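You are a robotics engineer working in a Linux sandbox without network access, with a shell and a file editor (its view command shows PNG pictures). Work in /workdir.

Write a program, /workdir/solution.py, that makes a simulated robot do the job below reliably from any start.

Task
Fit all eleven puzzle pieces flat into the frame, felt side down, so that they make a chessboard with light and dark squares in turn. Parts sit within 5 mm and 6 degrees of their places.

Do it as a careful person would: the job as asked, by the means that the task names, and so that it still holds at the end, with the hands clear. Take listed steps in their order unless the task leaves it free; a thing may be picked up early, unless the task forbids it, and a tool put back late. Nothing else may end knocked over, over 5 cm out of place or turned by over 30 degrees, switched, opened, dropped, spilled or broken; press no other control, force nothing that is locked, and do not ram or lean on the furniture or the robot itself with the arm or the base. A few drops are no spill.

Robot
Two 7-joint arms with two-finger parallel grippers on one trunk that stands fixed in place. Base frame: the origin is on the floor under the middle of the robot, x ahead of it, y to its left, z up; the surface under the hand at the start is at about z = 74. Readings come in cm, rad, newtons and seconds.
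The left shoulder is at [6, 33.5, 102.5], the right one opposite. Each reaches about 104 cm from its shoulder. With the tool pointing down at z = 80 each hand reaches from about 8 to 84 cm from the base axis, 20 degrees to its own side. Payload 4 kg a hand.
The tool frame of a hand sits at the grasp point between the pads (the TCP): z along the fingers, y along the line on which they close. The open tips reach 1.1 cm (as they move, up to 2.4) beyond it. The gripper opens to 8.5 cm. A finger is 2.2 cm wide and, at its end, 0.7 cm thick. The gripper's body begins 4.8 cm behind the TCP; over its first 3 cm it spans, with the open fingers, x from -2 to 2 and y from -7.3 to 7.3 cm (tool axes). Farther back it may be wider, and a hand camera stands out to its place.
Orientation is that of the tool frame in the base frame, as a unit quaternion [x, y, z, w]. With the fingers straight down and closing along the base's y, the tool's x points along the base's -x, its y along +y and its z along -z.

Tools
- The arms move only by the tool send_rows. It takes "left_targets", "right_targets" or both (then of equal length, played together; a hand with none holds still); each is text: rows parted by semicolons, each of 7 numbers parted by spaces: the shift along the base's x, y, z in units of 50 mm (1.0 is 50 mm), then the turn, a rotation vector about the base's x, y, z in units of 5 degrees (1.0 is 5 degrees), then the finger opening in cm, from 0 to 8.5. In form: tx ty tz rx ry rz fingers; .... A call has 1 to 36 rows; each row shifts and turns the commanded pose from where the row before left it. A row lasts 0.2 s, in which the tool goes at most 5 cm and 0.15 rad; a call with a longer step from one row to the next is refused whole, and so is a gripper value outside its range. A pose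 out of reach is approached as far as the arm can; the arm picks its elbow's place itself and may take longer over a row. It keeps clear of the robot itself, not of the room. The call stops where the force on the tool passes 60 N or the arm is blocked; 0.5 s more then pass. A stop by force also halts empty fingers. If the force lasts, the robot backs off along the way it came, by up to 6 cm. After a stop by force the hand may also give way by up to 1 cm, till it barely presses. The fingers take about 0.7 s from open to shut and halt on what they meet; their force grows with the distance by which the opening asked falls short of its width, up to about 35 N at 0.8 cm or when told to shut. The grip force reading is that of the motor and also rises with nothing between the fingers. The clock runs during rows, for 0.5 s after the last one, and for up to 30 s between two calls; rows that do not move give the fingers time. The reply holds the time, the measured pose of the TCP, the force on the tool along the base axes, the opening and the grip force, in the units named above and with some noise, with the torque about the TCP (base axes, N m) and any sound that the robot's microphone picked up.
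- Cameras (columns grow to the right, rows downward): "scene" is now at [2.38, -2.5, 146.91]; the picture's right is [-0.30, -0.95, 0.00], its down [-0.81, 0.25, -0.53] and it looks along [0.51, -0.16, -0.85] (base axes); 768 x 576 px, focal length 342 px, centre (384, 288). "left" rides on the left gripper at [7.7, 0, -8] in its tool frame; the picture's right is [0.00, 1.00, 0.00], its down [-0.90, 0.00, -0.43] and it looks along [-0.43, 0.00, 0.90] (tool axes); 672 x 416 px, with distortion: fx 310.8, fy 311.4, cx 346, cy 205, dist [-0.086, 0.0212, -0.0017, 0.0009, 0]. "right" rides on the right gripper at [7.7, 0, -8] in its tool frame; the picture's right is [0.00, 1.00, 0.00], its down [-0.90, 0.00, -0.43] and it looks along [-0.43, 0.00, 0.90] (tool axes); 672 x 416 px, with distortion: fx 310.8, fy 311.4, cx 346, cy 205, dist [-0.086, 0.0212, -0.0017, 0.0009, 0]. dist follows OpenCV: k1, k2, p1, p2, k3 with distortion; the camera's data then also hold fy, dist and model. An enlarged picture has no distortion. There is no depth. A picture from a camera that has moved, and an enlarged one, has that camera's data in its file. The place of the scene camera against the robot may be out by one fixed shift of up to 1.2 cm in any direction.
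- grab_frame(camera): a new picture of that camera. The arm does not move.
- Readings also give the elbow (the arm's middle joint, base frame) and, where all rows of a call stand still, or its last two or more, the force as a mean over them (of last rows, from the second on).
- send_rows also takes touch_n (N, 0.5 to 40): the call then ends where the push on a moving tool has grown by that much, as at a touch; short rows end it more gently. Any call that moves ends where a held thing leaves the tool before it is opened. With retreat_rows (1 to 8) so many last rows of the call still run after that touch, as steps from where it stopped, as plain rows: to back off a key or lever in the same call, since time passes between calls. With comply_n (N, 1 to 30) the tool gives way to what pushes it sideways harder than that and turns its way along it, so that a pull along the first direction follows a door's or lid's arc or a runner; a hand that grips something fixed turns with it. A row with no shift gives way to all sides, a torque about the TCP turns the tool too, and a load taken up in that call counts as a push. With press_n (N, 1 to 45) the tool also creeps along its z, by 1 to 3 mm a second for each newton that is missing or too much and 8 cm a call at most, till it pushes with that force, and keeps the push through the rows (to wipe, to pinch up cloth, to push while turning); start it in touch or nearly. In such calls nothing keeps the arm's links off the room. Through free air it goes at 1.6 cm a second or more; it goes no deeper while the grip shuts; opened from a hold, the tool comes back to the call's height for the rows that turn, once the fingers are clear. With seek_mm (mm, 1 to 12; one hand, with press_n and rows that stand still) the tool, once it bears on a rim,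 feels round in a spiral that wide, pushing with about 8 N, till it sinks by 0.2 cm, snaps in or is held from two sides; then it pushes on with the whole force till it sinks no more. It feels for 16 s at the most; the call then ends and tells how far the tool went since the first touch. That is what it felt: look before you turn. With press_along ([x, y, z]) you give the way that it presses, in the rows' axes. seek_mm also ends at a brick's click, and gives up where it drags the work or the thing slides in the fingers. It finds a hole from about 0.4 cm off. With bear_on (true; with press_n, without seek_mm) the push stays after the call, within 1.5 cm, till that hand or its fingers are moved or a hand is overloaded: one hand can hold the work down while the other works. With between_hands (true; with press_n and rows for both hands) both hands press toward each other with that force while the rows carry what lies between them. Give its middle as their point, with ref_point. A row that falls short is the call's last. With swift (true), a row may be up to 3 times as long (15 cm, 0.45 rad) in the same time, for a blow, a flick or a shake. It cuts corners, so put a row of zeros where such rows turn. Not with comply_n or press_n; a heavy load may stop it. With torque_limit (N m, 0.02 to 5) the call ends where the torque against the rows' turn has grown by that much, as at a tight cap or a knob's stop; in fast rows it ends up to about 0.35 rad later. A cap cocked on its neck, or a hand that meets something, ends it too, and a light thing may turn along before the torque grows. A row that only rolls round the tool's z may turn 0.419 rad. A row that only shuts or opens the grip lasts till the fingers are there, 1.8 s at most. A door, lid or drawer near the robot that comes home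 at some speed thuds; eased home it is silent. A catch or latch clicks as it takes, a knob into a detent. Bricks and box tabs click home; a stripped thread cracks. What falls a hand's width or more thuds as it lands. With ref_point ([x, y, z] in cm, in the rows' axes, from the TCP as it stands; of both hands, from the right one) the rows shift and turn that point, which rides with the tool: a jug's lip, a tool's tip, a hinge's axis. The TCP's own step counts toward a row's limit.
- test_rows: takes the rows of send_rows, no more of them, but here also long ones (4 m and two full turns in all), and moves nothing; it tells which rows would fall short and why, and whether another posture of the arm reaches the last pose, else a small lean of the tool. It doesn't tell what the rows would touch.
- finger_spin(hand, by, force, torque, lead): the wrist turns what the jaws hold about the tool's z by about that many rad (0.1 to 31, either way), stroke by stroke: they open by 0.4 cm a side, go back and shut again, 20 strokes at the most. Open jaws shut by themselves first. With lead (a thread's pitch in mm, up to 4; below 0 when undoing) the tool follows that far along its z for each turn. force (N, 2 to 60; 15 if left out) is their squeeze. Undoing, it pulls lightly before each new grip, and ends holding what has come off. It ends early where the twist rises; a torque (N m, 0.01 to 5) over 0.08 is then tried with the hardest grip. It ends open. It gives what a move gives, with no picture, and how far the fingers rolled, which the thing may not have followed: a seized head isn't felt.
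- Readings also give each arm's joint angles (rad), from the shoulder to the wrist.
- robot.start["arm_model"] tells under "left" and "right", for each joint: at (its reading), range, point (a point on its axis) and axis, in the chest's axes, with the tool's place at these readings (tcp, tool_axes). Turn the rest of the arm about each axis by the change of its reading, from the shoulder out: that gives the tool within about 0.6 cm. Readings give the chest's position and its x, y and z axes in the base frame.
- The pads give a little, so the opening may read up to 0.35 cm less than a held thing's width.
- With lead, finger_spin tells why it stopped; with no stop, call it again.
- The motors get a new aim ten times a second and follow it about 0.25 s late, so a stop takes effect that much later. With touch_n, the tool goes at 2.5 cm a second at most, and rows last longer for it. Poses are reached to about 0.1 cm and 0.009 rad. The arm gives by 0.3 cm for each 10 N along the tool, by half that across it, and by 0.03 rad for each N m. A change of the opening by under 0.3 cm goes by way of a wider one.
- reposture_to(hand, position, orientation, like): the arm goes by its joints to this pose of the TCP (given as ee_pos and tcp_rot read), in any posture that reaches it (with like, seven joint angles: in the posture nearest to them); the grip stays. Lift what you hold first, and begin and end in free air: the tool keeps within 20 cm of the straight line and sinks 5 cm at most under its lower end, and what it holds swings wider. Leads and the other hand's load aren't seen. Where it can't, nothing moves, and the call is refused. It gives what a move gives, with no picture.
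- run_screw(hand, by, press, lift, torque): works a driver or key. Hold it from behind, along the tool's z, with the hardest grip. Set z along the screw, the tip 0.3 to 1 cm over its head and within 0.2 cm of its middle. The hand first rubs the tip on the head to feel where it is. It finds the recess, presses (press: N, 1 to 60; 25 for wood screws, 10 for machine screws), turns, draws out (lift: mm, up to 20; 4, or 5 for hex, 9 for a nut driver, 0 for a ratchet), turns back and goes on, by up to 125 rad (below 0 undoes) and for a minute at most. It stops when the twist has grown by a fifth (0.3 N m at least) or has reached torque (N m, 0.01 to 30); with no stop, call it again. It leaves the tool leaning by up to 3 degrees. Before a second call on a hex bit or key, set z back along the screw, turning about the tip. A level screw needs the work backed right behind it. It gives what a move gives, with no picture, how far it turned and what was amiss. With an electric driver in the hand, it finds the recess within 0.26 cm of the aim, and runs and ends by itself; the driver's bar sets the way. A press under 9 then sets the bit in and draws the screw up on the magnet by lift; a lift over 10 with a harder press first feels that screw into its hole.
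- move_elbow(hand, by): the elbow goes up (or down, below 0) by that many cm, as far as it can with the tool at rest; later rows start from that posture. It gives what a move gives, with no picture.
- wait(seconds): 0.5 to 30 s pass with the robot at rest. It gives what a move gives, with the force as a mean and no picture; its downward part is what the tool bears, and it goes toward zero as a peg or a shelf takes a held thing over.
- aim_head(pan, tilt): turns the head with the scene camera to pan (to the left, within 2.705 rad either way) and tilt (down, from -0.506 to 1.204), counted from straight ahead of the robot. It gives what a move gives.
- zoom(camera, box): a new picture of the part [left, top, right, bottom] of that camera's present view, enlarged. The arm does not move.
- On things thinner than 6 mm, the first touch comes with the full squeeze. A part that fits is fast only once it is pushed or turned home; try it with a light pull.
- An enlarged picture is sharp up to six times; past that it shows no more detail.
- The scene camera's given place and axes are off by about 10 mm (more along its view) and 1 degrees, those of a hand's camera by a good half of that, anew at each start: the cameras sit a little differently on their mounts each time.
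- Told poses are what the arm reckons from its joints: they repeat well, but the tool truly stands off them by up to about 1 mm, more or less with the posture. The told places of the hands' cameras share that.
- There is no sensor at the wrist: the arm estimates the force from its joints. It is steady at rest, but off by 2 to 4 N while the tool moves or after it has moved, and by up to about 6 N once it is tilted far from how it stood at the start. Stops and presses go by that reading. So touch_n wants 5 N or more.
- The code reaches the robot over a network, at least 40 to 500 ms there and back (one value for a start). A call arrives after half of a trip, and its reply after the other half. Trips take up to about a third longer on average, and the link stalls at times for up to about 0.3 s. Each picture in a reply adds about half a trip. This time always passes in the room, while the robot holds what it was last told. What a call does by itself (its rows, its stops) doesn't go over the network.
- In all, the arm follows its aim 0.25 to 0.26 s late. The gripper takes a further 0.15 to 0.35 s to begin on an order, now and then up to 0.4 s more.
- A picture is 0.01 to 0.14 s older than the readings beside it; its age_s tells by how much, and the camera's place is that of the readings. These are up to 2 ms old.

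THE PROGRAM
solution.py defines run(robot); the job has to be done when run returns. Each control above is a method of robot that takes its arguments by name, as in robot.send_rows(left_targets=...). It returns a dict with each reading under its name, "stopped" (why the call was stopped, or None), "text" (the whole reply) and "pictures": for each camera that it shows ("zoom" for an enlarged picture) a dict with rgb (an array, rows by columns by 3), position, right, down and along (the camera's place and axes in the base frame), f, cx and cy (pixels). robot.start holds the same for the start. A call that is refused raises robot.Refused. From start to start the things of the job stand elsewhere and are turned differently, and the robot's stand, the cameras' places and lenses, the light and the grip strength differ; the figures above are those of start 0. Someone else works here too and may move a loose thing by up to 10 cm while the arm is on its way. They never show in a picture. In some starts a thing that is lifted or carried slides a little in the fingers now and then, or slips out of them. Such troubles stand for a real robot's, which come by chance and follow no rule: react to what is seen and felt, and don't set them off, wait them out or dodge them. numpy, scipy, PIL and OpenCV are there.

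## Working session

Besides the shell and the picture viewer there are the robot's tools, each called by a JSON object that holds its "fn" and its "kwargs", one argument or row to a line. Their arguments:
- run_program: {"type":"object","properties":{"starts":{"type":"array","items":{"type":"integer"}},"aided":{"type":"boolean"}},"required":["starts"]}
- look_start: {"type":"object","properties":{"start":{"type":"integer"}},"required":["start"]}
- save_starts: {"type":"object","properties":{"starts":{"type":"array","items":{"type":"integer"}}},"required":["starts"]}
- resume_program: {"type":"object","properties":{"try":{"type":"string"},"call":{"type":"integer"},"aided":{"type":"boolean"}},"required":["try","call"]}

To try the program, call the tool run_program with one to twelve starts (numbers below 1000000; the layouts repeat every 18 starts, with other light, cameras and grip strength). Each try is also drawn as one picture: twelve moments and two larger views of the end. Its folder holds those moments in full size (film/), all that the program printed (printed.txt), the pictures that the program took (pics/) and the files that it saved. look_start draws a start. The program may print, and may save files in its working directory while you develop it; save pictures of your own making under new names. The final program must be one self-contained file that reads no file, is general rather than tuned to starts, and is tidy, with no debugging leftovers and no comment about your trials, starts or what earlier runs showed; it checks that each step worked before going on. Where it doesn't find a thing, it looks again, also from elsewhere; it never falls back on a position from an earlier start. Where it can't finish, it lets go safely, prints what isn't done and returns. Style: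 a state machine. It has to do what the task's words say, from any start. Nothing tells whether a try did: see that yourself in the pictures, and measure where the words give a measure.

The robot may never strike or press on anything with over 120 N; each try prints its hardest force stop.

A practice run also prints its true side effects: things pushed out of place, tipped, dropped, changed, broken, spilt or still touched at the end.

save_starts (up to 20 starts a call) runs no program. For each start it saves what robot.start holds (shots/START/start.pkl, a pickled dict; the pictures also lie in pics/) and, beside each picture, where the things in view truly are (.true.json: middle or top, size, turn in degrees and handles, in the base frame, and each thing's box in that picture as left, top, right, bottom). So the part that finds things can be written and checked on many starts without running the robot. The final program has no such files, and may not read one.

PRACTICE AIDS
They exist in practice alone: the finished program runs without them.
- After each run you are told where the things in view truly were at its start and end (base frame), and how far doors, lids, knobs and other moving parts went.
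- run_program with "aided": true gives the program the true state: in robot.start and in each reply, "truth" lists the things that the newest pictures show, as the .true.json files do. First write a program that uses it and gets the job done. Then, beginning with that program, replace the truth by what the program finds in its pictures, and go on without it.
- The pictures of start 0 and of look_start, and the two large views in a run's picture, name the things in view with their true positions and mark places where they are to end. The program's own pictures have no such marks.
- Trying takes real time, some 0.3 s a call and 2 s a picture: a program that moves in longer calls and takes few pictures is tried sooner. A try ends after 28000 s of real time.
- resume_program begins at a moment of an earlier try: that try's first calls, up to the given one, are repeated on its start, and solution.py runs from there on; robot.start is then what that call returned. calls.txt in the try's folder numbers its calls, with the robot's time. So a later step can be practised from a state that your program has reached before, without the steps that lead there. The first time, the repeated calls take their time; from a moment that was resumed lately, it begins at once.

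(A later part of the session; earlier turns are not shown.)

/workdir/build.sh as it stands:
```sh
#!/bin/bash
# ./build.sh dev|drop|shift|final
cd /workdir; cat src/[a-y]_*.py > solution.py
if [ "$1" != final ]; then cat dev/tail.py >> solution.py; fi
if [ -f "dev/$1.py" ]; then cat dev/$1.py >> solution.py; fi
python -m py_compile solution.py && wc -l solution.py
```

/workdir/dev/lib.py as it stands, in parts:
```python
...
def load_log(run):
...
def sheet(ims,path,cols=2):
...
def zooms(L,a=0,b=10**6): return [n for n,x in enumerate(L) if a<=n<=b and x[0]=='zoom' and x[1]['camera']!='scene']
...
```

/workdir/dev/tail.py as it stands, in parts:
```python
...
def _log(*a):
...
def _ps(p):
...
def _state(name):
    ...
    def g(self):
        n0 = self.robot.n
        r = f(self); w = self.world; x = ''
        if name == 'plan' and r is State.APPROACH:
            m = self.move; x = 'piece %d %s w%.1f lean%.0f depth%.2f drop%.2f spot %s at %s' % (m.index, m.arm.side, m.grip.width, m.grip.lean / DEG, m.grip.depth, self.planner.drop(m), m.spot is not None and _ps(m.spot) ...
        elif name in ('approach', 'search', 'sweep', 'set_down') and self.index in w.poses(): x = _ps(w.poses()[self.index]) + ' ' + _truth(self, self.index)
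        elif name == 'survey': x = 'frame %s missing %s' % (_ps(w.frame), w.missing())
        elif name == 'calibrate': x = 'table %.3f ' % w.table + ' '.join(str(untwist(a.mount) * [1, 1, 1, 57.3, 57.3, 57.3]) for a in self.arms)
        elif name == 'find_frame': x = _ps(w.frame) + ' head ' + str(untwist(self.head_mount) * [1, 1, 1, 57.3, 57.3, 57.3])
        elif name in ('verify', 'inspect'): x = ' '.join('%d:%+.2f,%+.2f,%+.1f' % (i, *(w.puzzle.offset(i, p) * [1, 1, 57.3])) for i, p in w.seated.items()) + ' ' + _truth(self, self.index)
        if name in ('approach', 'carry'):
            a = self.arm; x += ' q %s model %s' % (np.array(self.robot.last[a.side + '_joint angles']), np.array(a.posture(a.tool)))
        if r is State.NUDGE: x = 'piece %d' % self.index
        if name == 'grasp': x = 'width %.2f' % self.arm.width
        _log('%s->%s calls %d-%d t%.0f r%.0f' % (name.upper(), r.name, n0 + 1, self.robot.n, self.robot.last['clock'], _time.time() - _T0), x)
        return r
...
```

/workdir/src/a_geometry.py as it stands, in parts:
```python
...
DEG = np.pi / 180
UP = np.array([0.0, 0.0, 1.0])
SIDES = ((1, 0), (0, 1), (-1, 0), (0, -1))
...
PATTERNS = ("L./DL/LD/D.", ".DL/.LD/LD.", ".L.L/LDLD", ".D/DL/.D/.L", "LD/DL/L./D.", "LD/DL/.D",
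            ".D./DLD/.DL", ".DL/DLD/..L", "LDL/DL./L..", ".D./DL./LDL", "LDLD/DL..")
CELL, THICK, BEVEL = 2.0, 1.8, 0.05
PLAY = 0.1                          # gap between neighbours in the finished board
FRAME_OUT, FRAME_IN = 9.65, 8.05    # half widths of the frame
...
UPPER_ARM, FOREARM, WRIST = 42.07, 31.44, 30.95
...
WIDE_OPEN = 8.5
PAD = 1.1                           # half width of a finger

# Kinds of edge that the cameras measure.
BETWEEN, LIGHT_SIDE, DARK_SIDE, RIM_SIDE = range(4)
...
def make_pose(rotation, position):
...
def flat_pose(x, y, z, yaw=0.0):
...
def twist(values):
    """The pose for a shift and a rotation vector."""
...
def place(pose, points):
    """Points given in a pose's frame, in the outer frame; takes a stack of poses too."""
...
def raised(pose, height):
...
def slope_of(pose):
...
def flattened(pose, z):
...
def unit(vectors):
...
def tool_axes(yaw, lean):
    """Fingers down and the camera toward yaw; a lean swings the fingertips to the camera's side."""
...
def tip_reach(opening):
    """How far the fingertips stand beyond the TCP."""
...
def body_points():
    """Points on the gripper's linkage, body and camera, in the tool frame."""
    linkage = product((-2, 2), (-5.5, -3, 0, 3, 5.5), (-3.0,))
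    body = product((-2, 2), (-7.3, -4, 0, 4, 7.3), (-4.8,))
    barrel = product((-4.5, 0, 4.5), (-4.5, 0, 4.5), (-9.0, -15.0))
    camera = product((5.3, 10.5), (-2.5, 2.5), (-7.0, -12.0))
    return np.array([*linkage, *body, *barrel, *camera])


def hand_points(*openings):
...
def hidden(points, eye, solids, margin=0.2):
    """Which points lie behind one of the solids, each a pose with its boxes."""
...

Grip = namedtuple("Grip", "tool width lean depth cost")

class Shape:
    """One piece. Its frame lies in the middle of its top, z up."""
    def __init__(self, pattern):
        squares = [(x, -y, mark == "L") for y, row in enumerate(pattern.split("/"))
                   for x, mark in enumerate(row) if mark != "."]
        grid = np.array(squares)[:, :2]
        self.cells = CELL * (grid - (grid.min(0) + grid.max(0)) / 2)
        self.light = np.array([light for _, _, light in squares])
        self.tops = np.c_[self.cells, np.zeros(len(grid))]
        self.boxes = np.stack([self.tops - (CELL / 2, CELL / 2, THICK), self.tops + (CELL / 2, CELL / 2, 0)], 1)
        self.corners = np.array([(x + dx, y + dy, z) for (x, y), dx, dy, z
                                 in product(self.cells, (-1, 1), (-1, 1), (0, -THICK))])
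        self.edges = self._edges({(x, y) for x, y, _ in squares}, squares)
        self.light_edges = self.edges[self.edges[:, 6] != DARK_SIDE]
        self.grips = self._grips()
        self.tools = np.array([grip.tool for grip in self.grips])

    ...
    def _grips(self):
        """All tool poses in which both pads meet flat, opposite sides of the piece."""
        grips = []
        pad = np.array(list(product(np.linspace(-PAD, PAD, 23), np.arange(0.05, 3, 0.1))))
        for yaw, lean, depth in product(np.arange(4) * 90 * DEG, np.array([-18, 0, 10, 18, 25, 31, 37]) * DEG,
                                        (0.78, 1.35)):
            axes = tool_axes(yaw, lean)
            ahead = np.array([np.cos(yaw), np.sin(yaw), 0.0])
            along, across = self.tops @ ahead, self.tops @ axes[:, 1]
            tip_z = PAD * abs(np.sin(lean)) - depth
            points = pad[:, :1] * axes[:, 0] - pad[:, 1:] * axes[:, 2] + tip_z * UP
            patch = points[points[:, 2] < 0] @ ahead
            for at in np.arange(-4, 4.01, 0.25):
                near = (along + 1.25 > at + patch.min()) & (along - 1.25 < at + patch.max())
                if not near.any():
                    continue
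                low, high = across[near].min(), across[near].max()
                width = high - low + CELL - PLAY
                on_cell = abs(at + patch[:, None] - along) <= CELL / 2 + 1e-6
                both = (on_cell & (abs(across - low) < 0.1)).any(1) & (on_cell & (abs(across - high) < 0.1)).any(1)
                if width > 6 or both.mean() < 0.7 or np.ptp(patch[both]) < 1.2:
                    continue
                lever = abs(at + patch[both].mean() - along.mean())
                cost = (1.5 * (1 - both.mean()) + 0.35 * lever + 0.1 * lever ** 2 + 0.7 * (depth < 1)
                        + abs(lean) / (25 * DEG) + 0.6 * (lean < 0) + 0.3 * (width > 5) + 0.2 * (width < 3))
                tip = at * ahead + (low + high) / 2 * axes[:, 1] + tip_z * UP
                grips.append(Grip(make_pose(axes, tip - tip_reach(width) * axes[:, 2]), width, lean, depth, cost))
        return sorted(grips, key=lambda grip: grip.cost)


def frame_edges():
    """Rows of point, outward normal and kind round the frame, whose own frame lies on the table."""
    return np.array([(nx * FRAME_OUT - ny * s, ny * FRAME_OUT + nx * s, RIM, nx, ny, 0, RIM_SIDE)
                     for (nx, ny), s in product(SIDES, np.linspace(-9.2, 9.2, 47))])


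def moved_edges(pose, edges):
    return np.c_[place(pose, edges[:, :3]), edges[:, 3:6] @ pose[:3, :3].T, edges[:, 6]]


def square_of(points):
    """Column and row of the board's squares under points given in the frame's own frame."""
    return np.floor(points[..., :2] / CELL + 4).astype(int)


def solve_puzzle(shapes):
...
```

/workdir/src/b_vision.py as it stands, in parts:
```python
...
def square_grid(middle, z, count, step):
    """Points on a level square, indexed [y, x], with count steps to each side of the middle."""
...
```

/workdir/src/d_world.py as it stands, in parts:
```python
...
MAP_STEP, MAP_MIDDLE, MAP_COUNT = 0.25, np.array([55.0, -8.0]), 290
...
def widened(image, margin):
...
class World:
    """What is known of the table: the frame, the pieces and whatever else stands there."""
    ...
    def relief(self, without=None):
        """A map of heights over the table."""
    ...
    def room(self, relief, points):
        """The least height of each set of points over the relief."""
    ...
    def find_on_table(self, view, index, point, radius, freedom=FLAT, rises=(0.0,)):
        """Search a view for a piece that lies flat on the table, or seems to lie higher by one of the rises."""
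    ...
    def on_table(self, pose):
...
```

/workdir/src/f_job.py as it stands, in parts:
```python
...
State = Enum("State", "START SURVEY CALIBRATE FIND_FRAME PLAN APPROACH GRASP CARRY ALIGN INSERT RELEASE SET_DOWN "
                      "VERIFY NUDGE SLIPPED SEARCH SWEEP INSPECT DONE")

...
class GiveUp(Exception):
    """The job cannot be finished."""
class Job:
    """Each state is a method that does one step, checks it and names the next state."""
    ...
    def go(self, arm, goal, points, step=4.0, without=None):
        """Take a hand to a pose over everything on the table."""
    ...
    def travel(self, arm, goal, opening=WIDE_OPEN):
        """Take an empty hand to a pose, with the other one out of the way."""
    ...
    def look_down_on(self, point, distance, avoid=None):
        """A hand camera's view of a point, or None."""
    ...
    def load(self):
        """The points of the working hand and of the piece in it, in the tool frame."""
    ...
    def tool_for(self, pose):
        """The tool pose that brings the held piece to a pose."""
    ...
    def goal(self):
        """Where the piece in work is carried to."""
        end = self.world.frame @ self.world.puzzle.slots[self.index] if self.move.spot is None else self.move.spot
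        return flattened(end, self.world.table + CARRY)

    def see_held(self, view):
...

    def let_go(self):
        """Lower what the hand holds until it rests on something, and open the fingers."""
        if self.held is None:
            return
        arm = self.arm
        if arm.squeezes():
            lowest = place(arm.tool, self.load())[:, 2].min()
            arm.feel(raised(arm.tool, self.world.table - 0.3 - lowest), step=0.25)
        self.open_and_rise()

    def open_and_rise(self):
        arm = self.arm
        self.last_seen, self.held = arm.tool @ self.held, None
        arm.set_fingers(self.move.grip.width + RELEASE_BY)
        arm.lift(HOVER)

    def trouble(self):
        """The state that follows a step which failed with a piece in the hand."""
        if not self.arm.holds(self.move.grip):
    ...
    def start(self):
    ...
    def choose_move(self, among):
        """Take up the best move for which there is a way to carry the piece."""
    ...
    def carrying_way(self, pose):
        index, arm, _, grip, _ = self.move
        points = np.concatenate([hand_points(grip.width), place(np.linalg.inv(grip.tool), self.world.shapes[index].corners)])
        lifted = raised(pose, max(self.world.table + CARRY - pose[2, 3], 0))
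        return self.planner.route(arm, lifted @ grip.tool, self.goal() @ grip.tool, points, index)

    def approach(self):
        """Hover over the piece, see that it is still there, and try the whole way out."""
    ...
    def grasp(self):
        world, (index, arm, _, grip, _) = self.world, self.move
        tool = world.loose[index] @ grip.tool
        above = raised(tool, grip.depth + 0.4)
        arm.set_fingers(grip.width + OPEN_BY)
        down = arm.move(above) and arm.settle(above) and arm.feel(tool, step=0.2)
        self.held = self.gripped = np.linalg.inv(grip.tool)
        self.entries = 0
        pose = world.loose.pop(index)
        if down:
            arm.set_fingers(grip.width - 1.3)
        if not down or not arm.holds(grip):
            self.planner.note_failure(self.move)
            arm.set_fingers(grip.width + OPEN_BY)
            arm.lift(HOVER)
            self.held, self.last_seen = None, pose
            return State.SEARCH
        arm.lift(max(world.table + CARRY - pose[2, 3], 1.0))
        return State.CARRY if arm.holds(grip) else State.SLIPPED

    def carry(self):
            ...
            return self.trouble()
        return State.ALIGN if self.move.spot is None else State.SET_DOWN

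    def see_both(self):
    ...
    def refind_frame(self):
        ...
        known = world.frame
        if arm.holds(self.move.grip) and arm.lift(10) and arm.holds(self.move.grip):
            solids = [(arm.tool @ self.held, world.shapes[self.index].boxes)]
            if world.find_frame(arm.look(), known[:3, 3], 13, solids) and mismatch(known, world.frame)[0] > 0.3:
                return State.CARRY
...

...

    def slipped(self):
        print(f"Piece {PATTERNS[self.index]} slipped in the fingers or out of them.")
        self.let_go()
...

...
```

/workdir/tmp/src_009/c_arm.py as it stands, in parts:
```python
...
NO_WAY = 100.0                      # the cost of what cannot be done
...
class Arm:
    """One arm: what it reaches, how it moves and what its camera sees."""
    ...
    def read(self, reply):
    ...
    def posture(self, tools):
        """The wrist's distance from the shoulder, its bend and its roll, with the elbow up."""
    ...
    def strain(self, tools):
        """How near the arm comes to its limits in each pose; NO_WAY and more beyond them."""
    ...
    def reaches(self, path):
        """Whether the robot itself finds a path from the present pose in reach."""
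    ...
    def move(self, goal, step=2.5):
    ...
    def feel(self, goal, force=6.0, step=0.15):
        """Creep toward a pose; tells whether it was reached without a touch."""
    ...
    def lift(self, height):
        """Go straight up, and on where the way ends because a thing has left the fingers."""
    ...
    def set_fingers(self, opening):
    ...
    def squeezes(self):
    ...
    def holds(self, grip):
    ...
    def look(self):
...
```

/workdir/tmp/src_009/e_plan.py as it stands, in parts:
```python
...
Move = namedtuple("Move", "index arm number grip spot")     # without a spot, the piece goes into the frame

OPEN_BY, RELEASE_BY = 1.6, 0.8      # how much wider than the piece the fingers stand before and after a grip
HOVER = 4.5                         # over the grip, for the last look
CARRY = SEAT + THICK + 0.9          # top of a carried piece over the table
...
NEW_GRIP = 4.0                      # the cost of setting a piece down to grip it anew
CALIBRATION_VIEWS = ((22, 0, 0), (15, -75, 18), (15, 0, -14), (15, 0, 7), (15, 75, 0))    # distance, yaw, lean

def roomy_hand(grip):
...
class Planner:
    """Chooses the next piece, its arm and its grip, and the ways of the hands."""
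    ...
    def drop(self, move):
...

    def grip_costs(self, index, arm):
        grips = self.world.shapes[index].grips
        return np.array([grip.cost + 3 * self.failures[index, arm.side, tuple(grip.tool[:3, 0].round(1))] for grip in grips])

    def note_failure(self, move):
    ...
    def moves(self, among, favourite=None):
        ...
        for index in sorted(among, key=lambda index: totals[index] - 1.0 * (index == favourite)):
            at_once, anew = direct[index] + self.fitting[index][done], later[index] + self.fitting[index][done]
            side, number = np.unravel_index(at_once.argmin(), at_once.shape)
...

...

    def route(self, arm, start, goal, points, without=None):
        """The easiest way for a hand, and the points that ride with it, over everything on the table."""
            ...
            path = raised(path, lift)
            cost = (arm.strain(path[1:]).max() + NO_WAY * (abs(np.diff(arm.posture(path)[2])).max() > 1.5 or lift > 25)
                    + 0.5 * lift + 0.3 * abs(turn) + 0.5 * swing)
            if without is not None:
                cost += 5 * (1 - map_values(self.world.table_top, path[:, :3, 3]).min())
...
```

```bash
cd /workdir; ls runs | tail -30; grep -n "CORRUPT\|CARRY->CARRY" runs/012_start16/dev_log.txt; sed -n '/CORRUPT (.frame., 7/,+30p' runs/012_start16/dev_log.txt | cut -c1-260
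```

```text
005_start5
005_start6
005_start7
005_start8
005_start9
006_start0
006_start6
007_start0
007_start2
007_start6
007_start9
008_start0
009_start19
009_start21
009_start22
009_start23
009_start25
009_start26
010_start28
010_start29
010_start30
010_start31
010_start32
010_start33
010_start34
010_start35
011_start1
011_start16
012_start1
012_start16
17:!! CORRUPT ('frame', 0, (-6, 7, 4))
50:!! CORRUPT forget
74:!! CORRUPT ('frame', 3, (2.0, 0.1, 0))
114:!! CORRUPT ('frame', 5, (-7, -7, -20))
145:!! CORRUPT far
171:!! CORRUPT ('frame', 7, (0.3, -3.9, 0))
175:CARRY->CARRY calls 365-364 t500 r1098  q [ 0.83  1.19  0.04  0.31  0.25  1.49 -1.1 ] model [73.04  1.54  1.09]
227:!! CORRUPT ('frame', 9, (1, 1, 3))
!! CORRUPT ('frame', 7, (0.3, -3.9, 0))
CARRY->ALIGN calls 360-361 t497 r1089  q [ 0.83  1.22  0.03  0.56  0.26  1.22 -1.17] model [71.09  1.24  1.18]
   both 362 False inhand [ 0.11 -0.06 -0.07 -0.05 -0.3  -0.56] board (59.48 -6.86 74.17 y15.6 s0.1)
ALIGN->CARRY calls 362-364 t500 r1098 
CARRY->CARRY calls 365-364 t500 r1098  q [ 0.83  1.19  0.04  0.31  0.25  1.49 -1.1 ] model [73.04  1.54  1.09]
   # 366 send_rows z79.23 F [-2.6, 2.2, 1.6] g 3.98 stopped in row 15 (left hand): the force on the tool changed by as much as was asked; the commanded pose now l []
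CARRY->SEARCH calls 365-368 t514 r1132  q [ 0.83  1.2   0.05  0.5   0.24  1.29 -1.15] model [71.63  1.32  1.16]
SEARCH->SURVEY calls 369-374 t521 r1148 
SURVEY->PLAN calls 375-382 t528 r1165 frame (59.58 -7.03 74.02 y16.3 s0.0) missing [2]
PLAN->SWEEP calls 383-382 t528 r1165 
SWEEP->PLAN calls 383-446 t628 r1364 
PLAN->INSPECT calls 447-446 t628 r1364 
   file 0 [-0.08 +0.02 +0.3d z+0.02 s0.5] True
   file 1 [+0.07 +0.01 +0.2d z+0.06 s0.4] True
   file 8 [-0.09 +0.07 +0.5d z-0.03 s0.1] True
   file 10 [+0.05 +0.11 -0.2d z-0.03 s0.6] True
   file 9 [-0.02 +0.03 +0.6d z+0.01 s0.2] True
   file 7 [+0.05 +0.15 -0.0d z+0.02 s0.2] True
   file 3 [+0.06 +0.18 +0.0d z-0.00 s0.3] True
INSPECT->PLAN calls 447-449 t633 r1373 0:-0.08,+0.02,+0.3 1:+0.07,+0.01,+0.2 8:-0.09,+0.07,+0.5 10:+0.05,+0.11,-0.2 9:-0.02,+0.03,+0.6 7:+0.05,+0.15,-0.0 3:+0.06,+0.18,+0.0 
   best alone [ 0.2   0.01 -0.41] gap 0.085
PLAN->APPROACH calls 450-449 t633 r1374 piece 5 left w3.9 lean0 depth1.35 drop0.00 spot False at (51.98 16.27 75.82 y-28.0 s0.0)
APPROACH->GRASP calls 450-455 t643 r1394 (52.08 16.23 75.82 y-27.7 s0.0) truth [52.0, 16.3, 74.9] y-28.0 t0 q [-0.31  1.21 -1.39  1.64  1.22  1.38  0.8 ] model [50.21  0.78 -1.71]
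GRASP->CARRY calls 456-463 t655 r1417 width 3.94
CARRY->ALIGN calls 464-465 t658 r1426  q [ 0.34  1.33 -1.21  0.8   1.15  1.49  0.22] model [67.76  1.23 -0.64]
   both 466 [-0.12 +0.09 -0.3d z+2.81 s0.3] inhand [ 0.06  0.01 -0.01 -0.   -0.    0.34] board (59.56 -6.99 73.96 y16.3 s0.2)
   best alone [ 0.19  0.01 -0.38] gap 0.085
   both 470 [+0.18 -0.00 -0.8d z+2.04 s0.3] inhand [ 0.09  0.01 -0.    0.06  0.03  0.24] board (59.57 -7.00 73.94 y16.3 s0.2)
   best alone [ 0.19  0.01 -0.38] gap 0.087
ALIGN->INSERT calls 466-473 t666 r1444 
   both 475 [+0.10 +0.03 -0.7d z+0.02 s0.4] inhand [ 0.07  0.02 -0.02 -0.26 -0.07  0.29] board (59.56 -6.99 73.95 y16.3 s0.3)
```

```bash
cd /workdir; cat tmp/v3.py; python - <<'E'
exec(open('/workdir/dev/lib.py').read())
L=load_log('012_start16')
for n in range(360,384): print(n,L[n][0],{k:(v if len(str(v))<60 else '...') for k,v in L[n][1].items()})
z=zooms(L,362,375); print(z)
sheet([L[n][2]['pictures']['zoom']['rgb'][...,::-1] for n in z],'/workdir/tmp/a.png')
E
```

```text
exec(open('/workdir/dev/lib.py').read())
run=sys.argv[1]; L=load_log(run); S,_,_=load_snap(run); W=World(); ims=[]
for n in map(int,sys.argv[2:]):
    s=S[n]; v=restore(W,L,s); piece=s['tool']@s['held'] if s['held'] is not None else s['last_seen']; sh=W.shapes[s['index']]
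    b=W.see_board(v,[(piece,sh.boxes)])
    rim=FRAME_EDGES[~hidden(place(W.frame,FRAME_EDGES[:,:3]),v.eye,W.solids())]
    f=fit_pose(v,b,rim,NEARBY,(0.2,0.1),[(piece,sh.boxes)]); print(n,b[:3,3],f.support,len(f.marks.points),f.spread)
    inner=np.array([(nx*FRAME_IN-ny*t,ny*FRAME_IN+nx*t,RIM) for nx,ny in SIDES for t in np.linspace(-8,8,33)])
    items=[(place(b,visible_edges(v,b,rim,[])[:,:3]),(0,0,255)),(f.marks.pixels,(0,255,0)),(place(b,inner),(255,255,0)),(place(piece,sh.edges[:,:3]),(255,0,255))]
    items+=[(place(b@p,W.shapes[i].light_edges[:,:3]),(255,128,0)) for i,p in W.seated.items()]
    ims.append(overlay(v,items))
sheet(ims,'tmp/a.png',1)
360 test_rows {'left_targets': '...'}
361 send_rows {'left_targets': '...'}
362 zoom {'camera': 'left', 'box': [0, 0, 672, 416]}
363 send_rows {'left_targets': '...'}
364 zoom {'camera': 'left', 'box': [0, 0, 672, 416]}
365 send_rows {'left_targets': '...', 'touch_n': 6.0}
366 send_rows {'left_targets': '...', 'touch_n': 6.0}
367 send_rows {'left_targets': '0.00000 0.00000 0.00000 0.00000 0.00000 0.00000 4.70000'}
368 send_rows {'left_targets': '...'}
369 test_rows {'left_targets': '...'}
370 send_rows {'left_targets': '...'}
371 zoom {'camera': 'left', 'box': [0, 0, 672, 416]}
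372 test_rows {'left_targets': '...'}
373 send_rows {'left_targets': '...'}
374 zoom {'camera': 'left', 'box': [0, 0, 672, 416]}
375 test_rows {'left_targets': '...'}
376 send_rows {'left_targets': '...'}
377 aim_head {'pan': -0.15, 'tilt': 0.98}
378 grab_frame {'camera': 'scene'}
379 zoom {'camera': 'scene', 'box': [438, 92, 669, 265]}
380 zoom {'camera': 'scene', 'box': [459, 176, 689, 349]}
381 zoom {'camera': 'scene', 'box': [340, 191, 570, 363]}
382 zoom {'camera': 'scene', 'box': [176, 174, 406, 347]}
383 test_rows {'right_targets': '...'}
[362, 364, 371, 374]
```

View /workdir/tmp/a.png

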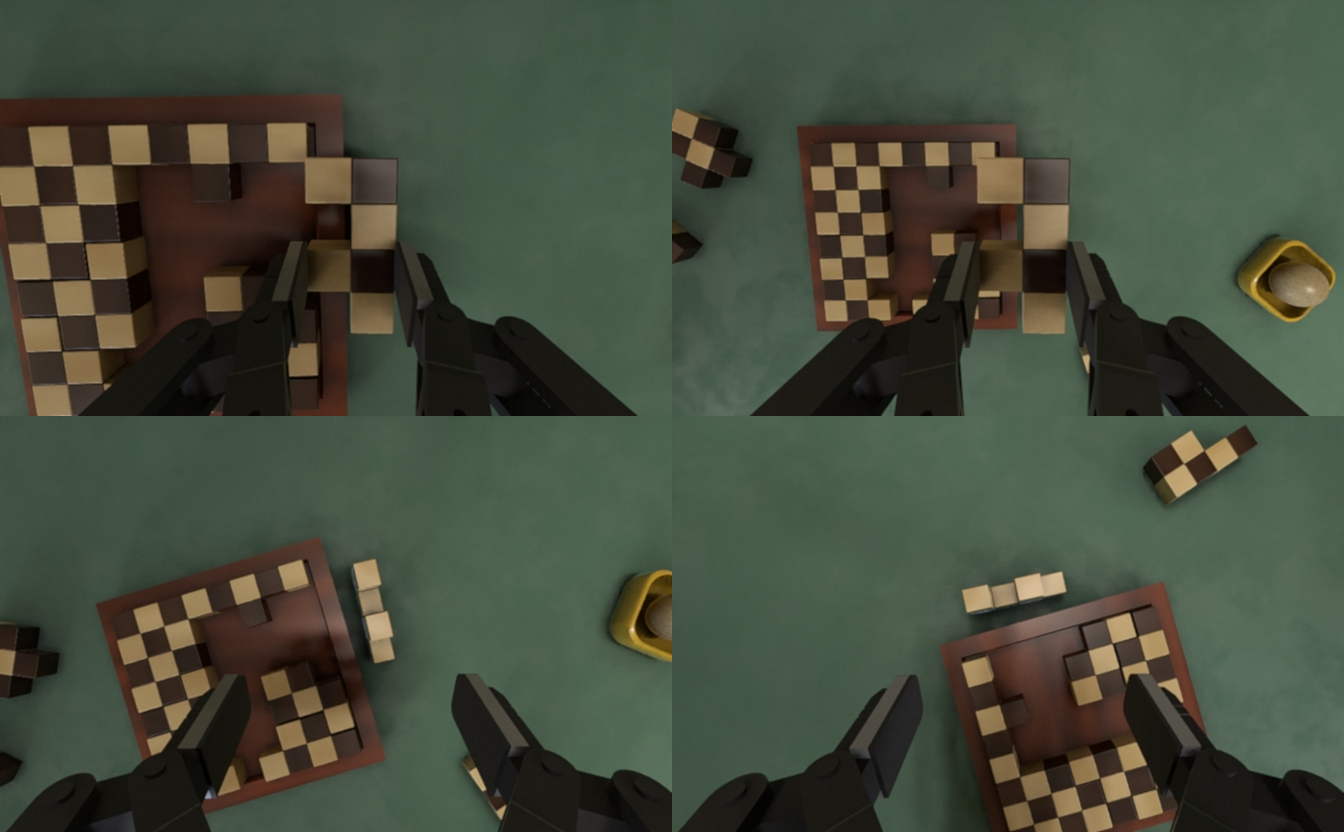

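```bash
cd /workdir; cp -r src tmp/src_012
python - <<'E'
import re
def sub(path, old, new):
    s=open(path).read(); assert s.count(old)==1,(path,old,s.count(old)); open(path,'w').write(s.replace(old,new))
sub('src/e_plan.py','''            cost = (arm.strain(path[1:]).max() + NO_WAY * (abs(np.diff(arm.posture(path)[2])).max() > 1.5 or lift > 25)
                    + 0.5 * lift + 0.3 * abs(turn) + 0.5 * swing)
''','''            strain = arm.strain(path)[1:]
            flips = abs(np.diff(arm.posture(path)[2])).max() > 1.5
            cost = (strain[np.argmax(strain < NO_WAY):].max()       # an arm that starts beyond its limits may come back
                    + NO_WAY * (flips or lift > 25) + 0.5 * lift + 0.3 * abs(turn) + 0.5 * swing)
''')
sub('src/f_job.py','''        if arm.holds(self.move.grip) and arm.lift(10) and arm.holds(self.move.grip):
''','''        arm.lift(10)
        if arm.holds(self.move.grip):
''')
sub('src/a_geometry.py','''Grip = namedtuple("Grip", "tool width lean depth cost")''','''Grip = namedtuple("Grip", "tool width depth cost")''')
sub('src/a_geometry.py','''tip - tip_reach(width) * axes[:, 2]), width, lean, depth, cost))''','''tip - tip_reach(width) * axes[:, 2]), width, depth, cost))''')
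sub('dev/tail.py','m.grip.lean / DEG','np.arcsin(m.grip.tool[2, 0]) / DEG')
E
python - <<'E'
import pickle,numpy as np
s=pickle.load(open('/workdir/shots/0/start.pkl','rb'))
for j in s['arm_model']['left']['joints'] if isinstance(s['arm_model']['left'],dict) and 'joints' in s['arm_model']['left'] else [s['arm_model']['left']]: print(j)
E
nproc; free -g
```

```text
{'at': [0.04643, 0.24539, -0.45605, 1.54392, 0.10926, 1.37776, 2.63021], 'range': [[-3.05433, 3.05433], [-2.19911, 2.19911], [-3.05433, 3.05433], [0.03491, 2.53073], [-3.05433, 3.05433], [-2.04204, 2.04204], [-3.05433, 3.05433]], 'point': [[6.0, 33.0, -12.84], [6.03, 33.54, 0.0], [11.16, 33.94, 20.41], [15.96, 33.14, 40.88], [33.5, 22.57, 36.95], [42.56, 17.46, 34.92], [42.55, 17.45, 18.18]], 'axis': [[0.0, 0.0, -1.0], [0.0464, 0.9989, 0.0], [0.2426, -0.0113, 0.9701], [0.4685, 0.877, -0.107], [0.8557, -0.4805, -0.1919], [0.4896, 0.8719, 0.0], [0.0, 0.0, -1.0]], 'slides': [False, False, False, False, False, False, False], 'tcp': [42.55, 17.45, 3.97], 'tool_axes': [[-1.0, 0.0003, 0.0], [0.0003, 1.0, 0.0], [0.0, 0.0, -1.0]]}
2
               total        used        free      shared  buff/cache   available
Mem:               3           0           3           0           0           3
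Swap:              0           0           0
```

```bash
cd /workdir; python - <<'E'
def sub(path, old, new):
    s=open(path).read(); assert s.count(old)==1,(path,old,s.count(old)); open(path,'w').write(s.replace(old,new))
G,P,J='src/a_geometry.py','src/e_plan.py','src/f_job.py'
sub(G,'''    barrel = product((-4.5, 0, 4.5), (-4.5, 0, 4.5), (-9.0, -15.0))''','''    barrel = product((-4.5, 0, 4.5), (-4.5, 0, 4.5), (-9.0, -15.0, -22.0, -WRIST))''')
sub(G,'''linkage, body and camera, in''','''linkage, body, camera and wrist, in''')
sub(G,'''        self.boxes = np.stack(''','''        self.cubes = self.tops - THICK / 2 * UP
        self.boxes = np.stack(''')
sub(G,'''        return sorted(grips, key=lambda grip: grip.cost)

''','''        return sorted(grips, key=lambda grip: grip.cost)

    def grips_from_above(self, pose):
        """Grips on any two faces, with the fingertips at the middle of a cube, for a piece that has tumbled."""
        highest = place(pose, self.corners)[:, 2].max()
        for cube, y, angle in product(self.cubes, [*np.eye(3), *-np.eye(3)], np.arange(0, 360, 10) * DEG):
            row = self.cubes[np.linalg.norm(np.cross(self.cubes - cube, y), axis=1) < 0.1]
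            z = Rotation.from_rotvec(angle * y).apply(np.roll(y, 1))
            width, tip = np.ptp(row @ y) + (THICK if y[2] else CELL - PLAY), (row[0] + row[-1]) / 2
            if width > 6 or (cube != row[0]).any() or pose[2, :3] @ z > -np.cos(42 * DEG):
                continue
            tool = make_pose(np.column_stack([np.cross(y, z), y, z]), tip - tip_reach(width) * z)
            points = place(pose @ tool, hand_points(width + OPEN_BY))
            if not hidden(points, pose[:3, 3] + 1000 * UP, [(pose, self.boxes)], 0.3).any():
                lever = np.linalg.norm(np.cross(tip - self.cubes.mean(0), y))
                yield Grip(tool, width, highest - points[:, 2].min(), 0.35 * lever + 3 * (1 + pose[2, :3] @ z))

''')
sub(G,'''PAD = 1.1                           # half width of a finger
''','''PAD = 1.1                           # half width of a finger
OPEN_BY, RELEASE_BY = 1.6, 0.8      # how much wider than the piece the fingers stand before and after a grip
''')
sub(G,'''PLAY = 0.1 ''','''STEEP = 50 * DEG                    # a piece that slopes less falls on its felt; one that slopes more has tumbled
PLAY = 0.1 ''')
sub(P,'''OPEN_BY, RELEASE_BY = 1.6, 0.8      # how much wider than the piece the fingers stand before and after a grip
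''','')
sub(P,'''    def grip_costs(self, index, arm):
        grips = self.world.shapes[index].grips
        return''','''    def grip_costs(self, index, arm, grips=()):
        grips = grips or self.world.shapes[index].grips
        return''')
sub(P,'''            at_once, anew = direct''','''            if slope_of(world.loose[index]) > STEEP:
                yield from filter(None, [self.turn_over(index)])
                continue
            at_once, anew = direct''')
sub(P,'''    def route(self''','''    def turn_over(self, index):
        """The move that stands a tumbled piece on a free spot, as little steep as the hand can."""
        world, shape, pose = self.world, self.world.shapes[index], self.world.loose[index]
        near, wide = (widened(world.relief(index), margin) for margin in (0.25, 1.5))
        spots, spot_costs = self.spots(index, pose)
        best = NO_WAY, None
        for grip in shape.grips_from_above(pose):
            points = place(grip.tool, roomy_hand(grip))
            if not len(spots) or grip.depth > HOVER or world.room(near, place(pose, points)) < 0.1:
                continue
            upright = make_pose(tool_axes(0, 0), (0, 0, 0)) @ np.linalg.inv(grip.tool)
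            tilt = np.clip(slope_of(upright) - 0.9 * STEEP, 0, 80 * DEG)
            aslant = twist(np.r_[0, 0, 0, tilt * unit(np.cross(upright[:3, 2], UP))]) @ upright
            corners = place(aslant, shape.corners)
            ends = spots @ flat_pose(*-corners.mean(0)[:2], -THICK - corners[:, 2].min()) @ aslant
            for arm in self.arms:
                tools = np.array([pose, raised(pose, HOVER)]) @ grip.tool
                totals = (spot_costs + arm.strain(ends @ grip.tool) + arm.strain(ends @ grip.tool @ WITHDRAWN)
                          + arm.strain(tools).max() + self.grip_costs(index, arm, [grip]) + 2 * tilt + 10 * slope_of(aslant))
                few = np.argsort(totals)[:200]
                totals = totals[few] + NO_WAY * (world.room(wide, place(ends[few], points)) < 0.4)
                if totals.min() < best[0]:
                    best = totals.min(), Move(index, arm, None, grip, ends[few[totals.argmin()]])
        return best[1]

    def route(self''')
sub(P,'''CALIBRATION_VIEWS = ''','''WITHDRAWN = flat_pose(0, 0, -6.0)   # the hand, drawn back along its fingers from a piece that stands aslant
CALIBRATION_VIEWS = ''')
sub(J,'''"VERIFY NUDGE''','''"TIP_OVER VERIFY NUDGE''')
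sub(J,'''        end = self.world.frame @ self.world.puzzle.slots[self.index] if self.move.spot is None else self.move.spot
        return flattened(end, self.world.table + CARRY)
''','''        spot = self.move.spot
        return self.lifted(self.world.frame @ self.world.puzzle.slots[self.index] if spot is None else spot)

    def lifted(self, pose):
        """A pose of the piece in work, raised to the height at which it is carried."""
        lowest = place(pose, self.world.shapes[self.index].corners)[:, 2].min()
        return raised(pose, max(self.world.table + CARRY - THICK - lowest, 1.0))
''')
sub(J,'''    def let_go(self):
        """Lower what the hand holds until it rests on something, and open the fingers."""
        if self.held is None:
            return
        arm = self.arm
        if arm.squeezes():
            lowest = place(arm.tool, self.load())[:, 2].min()
            arm.feel(raised(arm.tool, self.world.table - 0.3 - lowest), step=0.25)
        self.open_and_rise()

    def open_and_rise(self):
        arm = self.arm
        self.last_seen, self.held = arm.tool @ self.held, None
        arm.set_fingers(self.move.grip.width + RELEASE_BY)
        arm.lift(HOVER)
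''','''    def let_go(self):
        """Lower what the hand holds until it rests on something, and open the fingers."""
        if self.held is None:
            return
        arm = self.arm
        if arm.squeezes():
            lowest = place(arm.tool, self.load())[:, 2].min()
            arm.feel(raised(arm.tool, self.world.table - 0.3 - lowest), step=0.25)
        self.open_and_rise()

    def open_and_rise(self):
        arm = self.arm
        self.last_seen, self.held = arm.tool @ self.held, None
        arm.set_fingers(self.move.grip.width + RELEASE_BY)
        if slope_of(self.last_seen) > 0.8 * STEEP:
            arm.move(arm.tool @ WITHDRAWN, 1.0)
        arm.lift(HOVER)
''')
sub(J,'''        lifted = raised(pose, max(self.world.table + CARRY - pose[2, 3], 0))
        return self.planner.route(arm, lifted @ grip.tool,''','''        return self.planner.route(arm, self.lifted(pose) @ grip.tool,''')
sub(J,'''        arm.lift(max(world.table + CARRY - pose[2, 3], 1.0))''','''        arm.lift(self.lifted(pose)[2, 3] - pose[2, 3])''')
sub(J,'''        return State.ALIGN if self.move.spot is None else State.SET_DOWN
''','''        if self.move.spot is None:
            return State.ALIGN
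        return State.TIP_OVER if slope_of(self.move.spot) > DEG else State.SET_DOWN
''')
sub(J,'''    def slipped(self):''','''    def tip_over(self):
        """Stand a tumbled piece aslant on the table, so that it falls on its felt when the hand is drawn away."""
        self.arm.move(self.tool_for(raised(self.move.spot, 1.0)), 1.5)
        self.let_go()
        return State.SEARCH

    def slipped(self):''')
sub('dev/tail.py',"self.planner.drop(m),","-1 if m.number is None else self.planner.drop(m),")
E
cat dev/t_plan.py | head -40
```

```text
exec(open('dev/lib.py').read())
class R: pass
starts=[int(a) for a in sys.argv[1:]] or range(18)
t=time.time(); W=World(); P=None
for st in starts:
    r=R(); r.start=pickle.load(open(f'shots/{st}/start.pkl','rb'))
    arms=[Arm(r,'left'),Arm(r,'right')]
    if P is None: P=Planner(W,arms); print('init %.1f'%(time.time()-t))
    P.arms=arms; P.failures.clear()
    th=json.load(open(f'shots/{st}/pics/000_scene.true.json'))['things']
    fr=[x for x in th if x['name']=='puzzle frame'][0]; ps=[x for x in th if x['name']=='puzzle piece']
    W.frame=flat_pose(*fr['centre'][:2],74,fr['yaw']*DEG); W.seated={}
    W.loose={i:flat_pose(*x['centre'][:2],75.8,x['yaw']*DEG) for i,x in enumerate(ps)}
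    try:
        L=pickle.load(open(f'runs/005_start{st}/log.pkl','rb')); v=View(L[0]['pic'])
        s,F=match_frame(v,(58,-8),74,45); an=[]
        for i in (0,3,5):
            g=match_shapes(v,[W.shapes[i]],flat_pose(*W.loose[i][:3,3]),4)[0][1]; an.append((fit_pose(v,g,W.shapes[i].edges,FLAT).pose,W.loose[i]))
        v=View(L[0]['pic'],solve_head_mount(v,an)); W.map_clutter(v)
        if st==8: W.clutter[:]=0
        cv2.imwrite(f'/tmp/relief{st}.png',(np.clip(W.relief()/8,0,1)*200+W.table_top*40).astype(np.uint8).T[::-1,::-1])
    except FileNotFoundError:
        g=square_grid(MAP_MIDDLE,74,MAP_COUNT,MAP_STEP); W.clutter[:]=0; W.table_top=(abs(g[...,0]-fr['centre'][0])<28)&(g[...,1]<40)
    t=time.time(); P.choose_turn(); out=[]; idx=None
    while W.loose and len(out)<25:
        for m in P.moves(list(W.loose),idx):
            pose=W.loose[m.index]; end=W.frame@W.puzzle.slots[m.index] if m.spot is None else m.spot
            pts=np.concatenate([hand_points(m.grip.width),place(np.linalg.inv(m.grip.tool),W.shapes[m.index].corners)])
            way=P.route(m.arm,flattened(pose,74+CARRY)@m.grip.tool,flattened(end,74+CARRY)@m.grip.tool,pts,m.index)
            if way is not None: break
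            out.append('x'); P.note_failure(m)
        else: out.append('STUCK'); break
        idx=m.index
        if m.spot is None:
            out.append('%d%s%.0f/%.0f%s%s'%(m.index,m.arm.side[0],m.grip.width,m.grip.lean/DEG,'d' if m.grip.depth>1 else 's','v%.1f'%P.drop(m) if P.drop(m) else '')); W.file(m.index,W.puzzle.slots[m.index])
        else: out.append('[%d%s>%.0f,%.0f]'%(m.index,m.arm.side[0],*m.spot[:2,3])); W.loose[m.index]=m.spot
    print(st,'%.1fs'%(time.time()-t),' '.join(out))
```

```bash
cd /workdir; python - <<'E'
def sub(path, old, new):
    s=open(path).read(); assert s.count(old)==1,(path,old,s.count(old)); open(path,'w').write(s.replace(old,new))
sub('src/e_plan.py','''            corners = place(aslant, shape.corners)
''','''            if slope_of(aslant) > 90 * DEG:
                continue
            corners = place(aslant, shape.corners)
''')
E
sed -i 's/m.grip.lean\/DEG/np.arcsin(m.grip.tool[2,0])\/DEG/' dev/t_plan.py
cat > dev/tumble.py <<'E'


# ===== development: tumble pieces on purpose, to practise the recovery =====
COLLECT = True
_plan = Job.plan
_spoilt = []
_FLIP = twist([0, 0, -THICK, 0, np.pi, 0])
def _spoil(j, kind, i, rng):
    global STEEP
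    w = j.world; pose, shape = w.loose[i], w.shapes[i]
    if kind in ('over', 'side'):
        w.shapes[i] = Shape('/'.join(r[::-1] for r in PATTERNS[i].split('/'))); w.loose[i] = pose @ _FLIP
        keep = STEEP
        if kind == 'side': STEEP = 89.9 * DEG / 0.9
        ok = False
        for _ in range(8):
            j.move, j.index = j.planner.turn_over(i), i
            if j.move is None: break
            way = j.carrying_way(w.loose[i]); m = j.move
            if way is not None and j.travel(m.arm, raised(w.loose[i] @ m.grip.tool, HOVER)):
                w.shapes[i], fake = shape, w.shapes[i]; w.loose[i] = pose
                fit = w.find_on_table(m.arm.look(), i, pose[:3, 3], 3.0); w.shapes[i] = fake
                if not fit: break
                w.loose[i] = fit.pose @ _FLIP
                ok = m.arm.reaches([w.loose[i] @ m.grip.tool, *way, m.spot @ m.grip.tool])
                if ok: break
            j.planner.note_failure(m)
        STEEP = keep
        if ok:
            _log('SPOIL', kind, i, m.arm.side, 'w', m.grip.width, 'pick lean %.0f' % (np.arcsin((w.loose[i] @ m.grip.tool)[2, 0]) / DEG), 'to', _ps(m.spot))
            if j.grasp() is State.CARRY and j.carry() is State.TIP_OVER: j.tip_over()
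            j.let_go()
        w.shapes[i] = shape; j.planner.failures.clear()
        if not ok: w.loose[i] = pose
        return ok
    if not j.choose_move([i]): return False
    if j.approach() is not State.GRASP: return False
    if j.grasp() is not State.CARRY: j.let_go(); return True
    arm = j.arm; ext = np.ptp(shape.cells, axis=0); long_yaw = 0 if ext[0] >= ext[1] else np.pi / 2
    for _ in range(40):
        k = rng.integers(4); n = np.array(SIDES[k])
        out = FRAME_OUT + rng.uniform(0.7, 1.6) if kind == 'out' else FRAME_IN - rng.uniform(0.5, 1.5)
        p = w.frame @ flat_pose(*(n * out + n[::-1] * rng.uniform(-4, 4)), CARRY + rng.uniform(0, 2), (k + 1 + 2 * rng.integers(2)) * np.pi / 2 - long_yaw + rng.uniform(-12, 12) * DEG)
        if w.room(widened(w.relief(i), 2.0), place(p, shape.corners)) > 0.5 and arm.strain(j.tool_for(p)) < 50 and j.go(arm, j.tool_for(p), j.load(), 2.5, i): break
    _log('SPOIL', kind, i, _ps(arm.tool @ j.held))
    arm.set_fingers(WIDE_OPEN); j.last_seen, j.held = arm.tool @ j.held, None; arm.lift(HOVER); arm.lift(2)
    return True
def _plan2(j):
    w = j.world
    kinds = ('over', 'out', 'side', 'out', 'over', 'side', 'out', 'side', 'out', 'over', 'out')
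    rng = np.random.default_rng(int(j.robot.start['pictures']['scene']['rgb'][::50, ::50].sum()) + len(_spoilt))
    fresh = [i for i, p in w.loose.items() if i not in _spoilt and w.on_table(p)]
    if fresh and (COLLECT or all(map(w.on_table, w.loose.values())) and len(_spoilt) <= len(w.seated)):
        i = fresh[rng.integers(len(fresh))]; _spoilt.append(i)
        if not _spoil(j, kinds[len(_spoilt) - 1], i, rng):
            _log('SPOIL failed', i); return State.PLAN
        if not COLLECT: return State.SEARCH
        point = np.r_[j.last_seen[:2, 3], w.table + THICK]
        j.look_down_on(point, 23); j.look_down_on(point, 23, j.arm.tool)
        _log('VIEWS', i, j.robot.n, [t for t in j.robot.truth if t['name'] == 'puzzle piece' and np.linalg.norm(t['centre'][:2] - point[:2]) < 6])
        g = square_grid(MAP_MIDDLE, 0, MAP_COUNT, MAP_STEP); j.clutter0 = w.clutter
        w.clutter[np.linalg.norm(g[..., :2] - point[:2], axis=2) < 4.5] = 6
        return State.PLAN
    if COLLECT: raise GiveUp('collected')
    return _plan(j)
Job.plan = _plan2
E
./build.sh tumble; cat > dev/t_turn.py <<'E'
exec(open('dev/lib.py').read())
class R: pass
st=int(sys.argv[1]); W=World(); r=R(); r.start=pickle.load(open(f'shots/{st}/start.pkl','rb'))
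arms=[Arm(r,'left'),Arm(r,'right')]; P=Planner(W,arms)
th=json.load(open(f'shots/{st}/pics/000_scene.true.json'))['things']
fr=[x for x in th if x['name']=='puzzle frame'][0]; ps=[x for x in th if x['name']=='puzzle piece']
W.frame=flat_pose(*fr['centre'][:2],74,fr['yaw']*DEG)
W.loose={i:flat_pose(*x['centre'][:2],75.8,x['yaw']*DEG) for i,x in enumerate(ps)}
g=square_grid(MAP_MIDDLE,74,MAP_COUNT,MAP_STEP); W.table_top=(abs(g[...,0]-fr['centre'][0])<28)&(g[...,1]<40)&(g[...,1]>-60)
rng=np.random.default_rng(0)
for i in range(11):
    keep=W.loose[i]
    for name,rot in (('over',[np.pi,0,0]),('side',[np.pi/2,0,0]),('end',[0,np.pi/2,0]),('lean',[0,1.1,0])):
        p=keep@twist([0,0,0,*rot]); p=raised(p,74-place(p,W.shapes[i].corners)[:,2].min()); W.loose[i]=p
        t=time.time(); m=P.turn_over(i)
        if m is None: print(i,name,'NONE'); continue
        pts=np.concatenate([hand_points(m.grip.width),place(np.linalg.inv(m.grip.tool),W.shapes[i].corners)])
        way=P.route(m.arm,raised(p,3.5)@m.grip.tool,raised(m.spot,3.5)@m.grip.tool,pts,i)
        a,b=p@m.grip.tool,m.spot@m.grip.tool
        print(i,name,m.arm.side,'w%.1f depth %.1f pick pitch %.0f roll %.0f'%(m.grip.width,m.grip.depth,*np.arcsin(a[2,:2])/DEG),'end pitch %.0f roll %.0f'%tuple(np.arcsin(b[2,:2])/DEG),'slope %.0f'%(slope_of(m.spot)/DEG),'dist %.0f'%np.linalg.norm(a[:3,3]-b[:3,3]),'way',way is not None and '%.1f'%(way[0,2,3]-a[2,3]),'%.1fs'%(time.time()-t))
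    W.loose[i]=keep
E
python dev/t_turn.py 0
```

```text
1952 solution.py
0 over right w3.9 depth 1.4 pick pitch -40 roll 0 end pitch 80 roll 0 slope 60 dist 23 way 5.5 0.4s
0 side left w3.9 depth 3.5 pick pitch -40 roll 0 end pitch 5 roll 0 slope 45 dist 25 way 3.5 0.9s
0 end left w1.8 depth 1.1 pick pitch -10 roll -0 end pitch -0 roll -45 slope 45 dist 23 way 3.5 1.0s
0 lean NONE
1 over right w3.9 depth 1.4 pick pitch -40 roll 0 end pitch 80 roll 0 slope 60 dist 6 way 3.5 0.4s
1 side right w3.9 depth 3.5 pick pitch -40 roll 0 end pitch 5 roll 0 slope 45 dist 1 way 3.5 1.1s
1 end right w5.9 depth 3.2 pick pitch -30 roll 0 end pitch 15 roll 0 slope 45 dist 2 way 3.5 1.1s
1 lean right w5.9 depth 3.3 pick pitch -33 roll 0 end pitch 0 roll 0 slope 30 dist 1 way 3.5 0.4s
2 over right w3.9 depth 1.4 pick pitch -40 roll 0 end pitch 80 roll 0 slope 60 dist 32 way 6.4 0.4s
2 side right w1.8 depth 3.3 pick pitch -20 roll 0 end pitch 0 roll 45 slope 45 dist 29 way 3.5 1.1s
2 end right w3.9 depth 3.5 pick pitch 40 roll 0 end pitch -5 roll 0 slope 45 dist 32 way 3.5 0.9s
2 lean right w3.9 depth 3.4 pick pitch 33 roll 0 end pitch -0 roll 0 slope 30 dist 30 way 3.5 0.4s
3 over left w3.9 depth 1.4 pick pitch -40 roll 0 end pitch 80 roll 0 slope 60 dist 5 way False 0.4s
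3 side left w3.9 depth 3.1 pick pitch -20 roll 0 end pitch 25 roll 0 slope 45 dist 6 way 3.5 0.9s
3 end left w1.9 depth 1.6 pick pitch 40 roll 0 end pitch -5 roll 0 slope 45 dist 7 way 3.5 1.0s
3 lean left w1.9 depth 1.4 pick pitch 13 roll 0 end pitch -5 roll 0 slope 45 dist 8 way 3.5 0.2s
4 over right w3.9 depth 1.4 pick pitch -40 roll 0 end pitch 80 roll 0 slope 60 dist 10 way False 0.5s
4 side right w1.8 depth 3.3 pick pitch -20 roll 0 end pitch 0 roll 45 slope 45 dist 3 way 3.5 1.1s
4 end right w1.8 depth 1.3 pick pitch -20 roll 0 end pitch 0 roll 45 slope 45 dist 2 way 3.5 0.9s
4 lean NONE
5 over right w5.9 depth 1.3 pick pitch -40 roll 0 end pitch 80 roll 0 slope 60 dist 6 way False 0.5s
5 side right w3.9 depth 2.9 pick pitch 10 roll 0 end pitch -35 roll 0 slope 45 dist 2 way 3.5 1.1s
5 end right w5.9 depth 3.4 pick pitch 40 roll 0 end pitch -5 roll 0 slope 45 dist 3 way 3.5 1.1s
5 lean right w5.9 depth 3.3 pick pitch 33 roll 0 end pitch -0 roll 0 slope 30 dist 3 way 3.5 0.4s
6 over right w5.9 depth 1.3 pick pitch -40 roll 0 end pitch 80 roll 0 slope 60 dist 5 way False 0.4s
6 side left w5.9 depth 3.4 pick pitch -40 roll 0 end pitch 5 roll 0 slope 45 dist 1 way 3.5 1.0s
6 end left w5.9 depth 3.2 pick pitch -30 roll 0 end pitch 15 roll 0 slope 45 dist 2 way 3.5 1.1s
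6 lean left w5.9 depth 3.3 pick pitch -33 roll 0 end pitch 0 roll 0 slope 30 dist 1 way 3.5 0.4s
7 over right w5.9 depth 1.3 pick pitch -40 roll 0 end pitch 80 roll 0 slope 60 dist 5 way False 0.4s
7 side right w5.9 depth 3.2 pick pitch -30 roll 0 end pitch 15 roll 0 slope 45 dist 7 way 3.5 1.1s
7 end right w1.8 depth 3.1 pick pitch 10 roll 0 end pitch -0 roll 45 slope 45 dist 5 way 3.5 0.9s
7 lean right w3.9 depth 2.9 pick pitch -7 roll 0 end pitch -25 roll 0 slope 45 dist 6 way 3.5 0.4s
8 over right w3.9 depth 1.4 pick pitch -40 roll 0 end pitch 80 roll 0 slope 60 dist 19 way 3.5 0.4s
8 side right w5.9 depth 1.4 pick pitch -40 roll 0 end pitch 5 roll 0 slope 45 dist 23 way 3.5 0.9s
8 end left w5.9 depth 1.4 pick pitch -40 roll 0 end pitch 5 roll 0 slope 45 dist 22 way 3.5 1.0s
8 lean left w5.9 depth 1.5 pick pitch -33 roll 0 end pitch 0 roll 0 slope 30 dist 22 way 3.5 0.3s
9 over right w5.9 depth 1.3 pick pitch -40 roll -0 end pitch 80 roll 0 slope 60 dist 49 way 4.5 0.4s
9 side left w3.9 depth 2.9 pick pitch 10 roll 0 end pitch -35 roll 0 slope 45 dist 15 way 3.5 0.9s
9 end left w5.9 depth 2.9 pick pitch 20 roll 0 end pitch -25 roll 0 slope 45 dist 16 way 3.5 1.2s
9 lean left w5.9 depth 3.3 pick pitch 33 roll 0 end pitch -0 roll 0 slope 30 dist 39 way 3.5 0.4s
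10 over right w3.9 depth 1.4 pick pitch -40 roll -0 end pitch 80 roll 0 slope 60 dist 13 way 3.7 0.5s
10 side right w1.8 depth 0.9 pick pitch -0 roll 0 end pitch 0 roll 45 slope 45 dist 11 way 3.5 1.0s
10 end right w3.9 depth 3.5 pick pitch -40 roll 0 end pitch 5 roll 0 slope 45 dist 13 way 3.5 1.0s
10 lean right w3.9 depth 3.4 pick pitch 33 roll 0 end pitch -0 roll 0 slope 30 dist 13 way 3.5 0.4s
```

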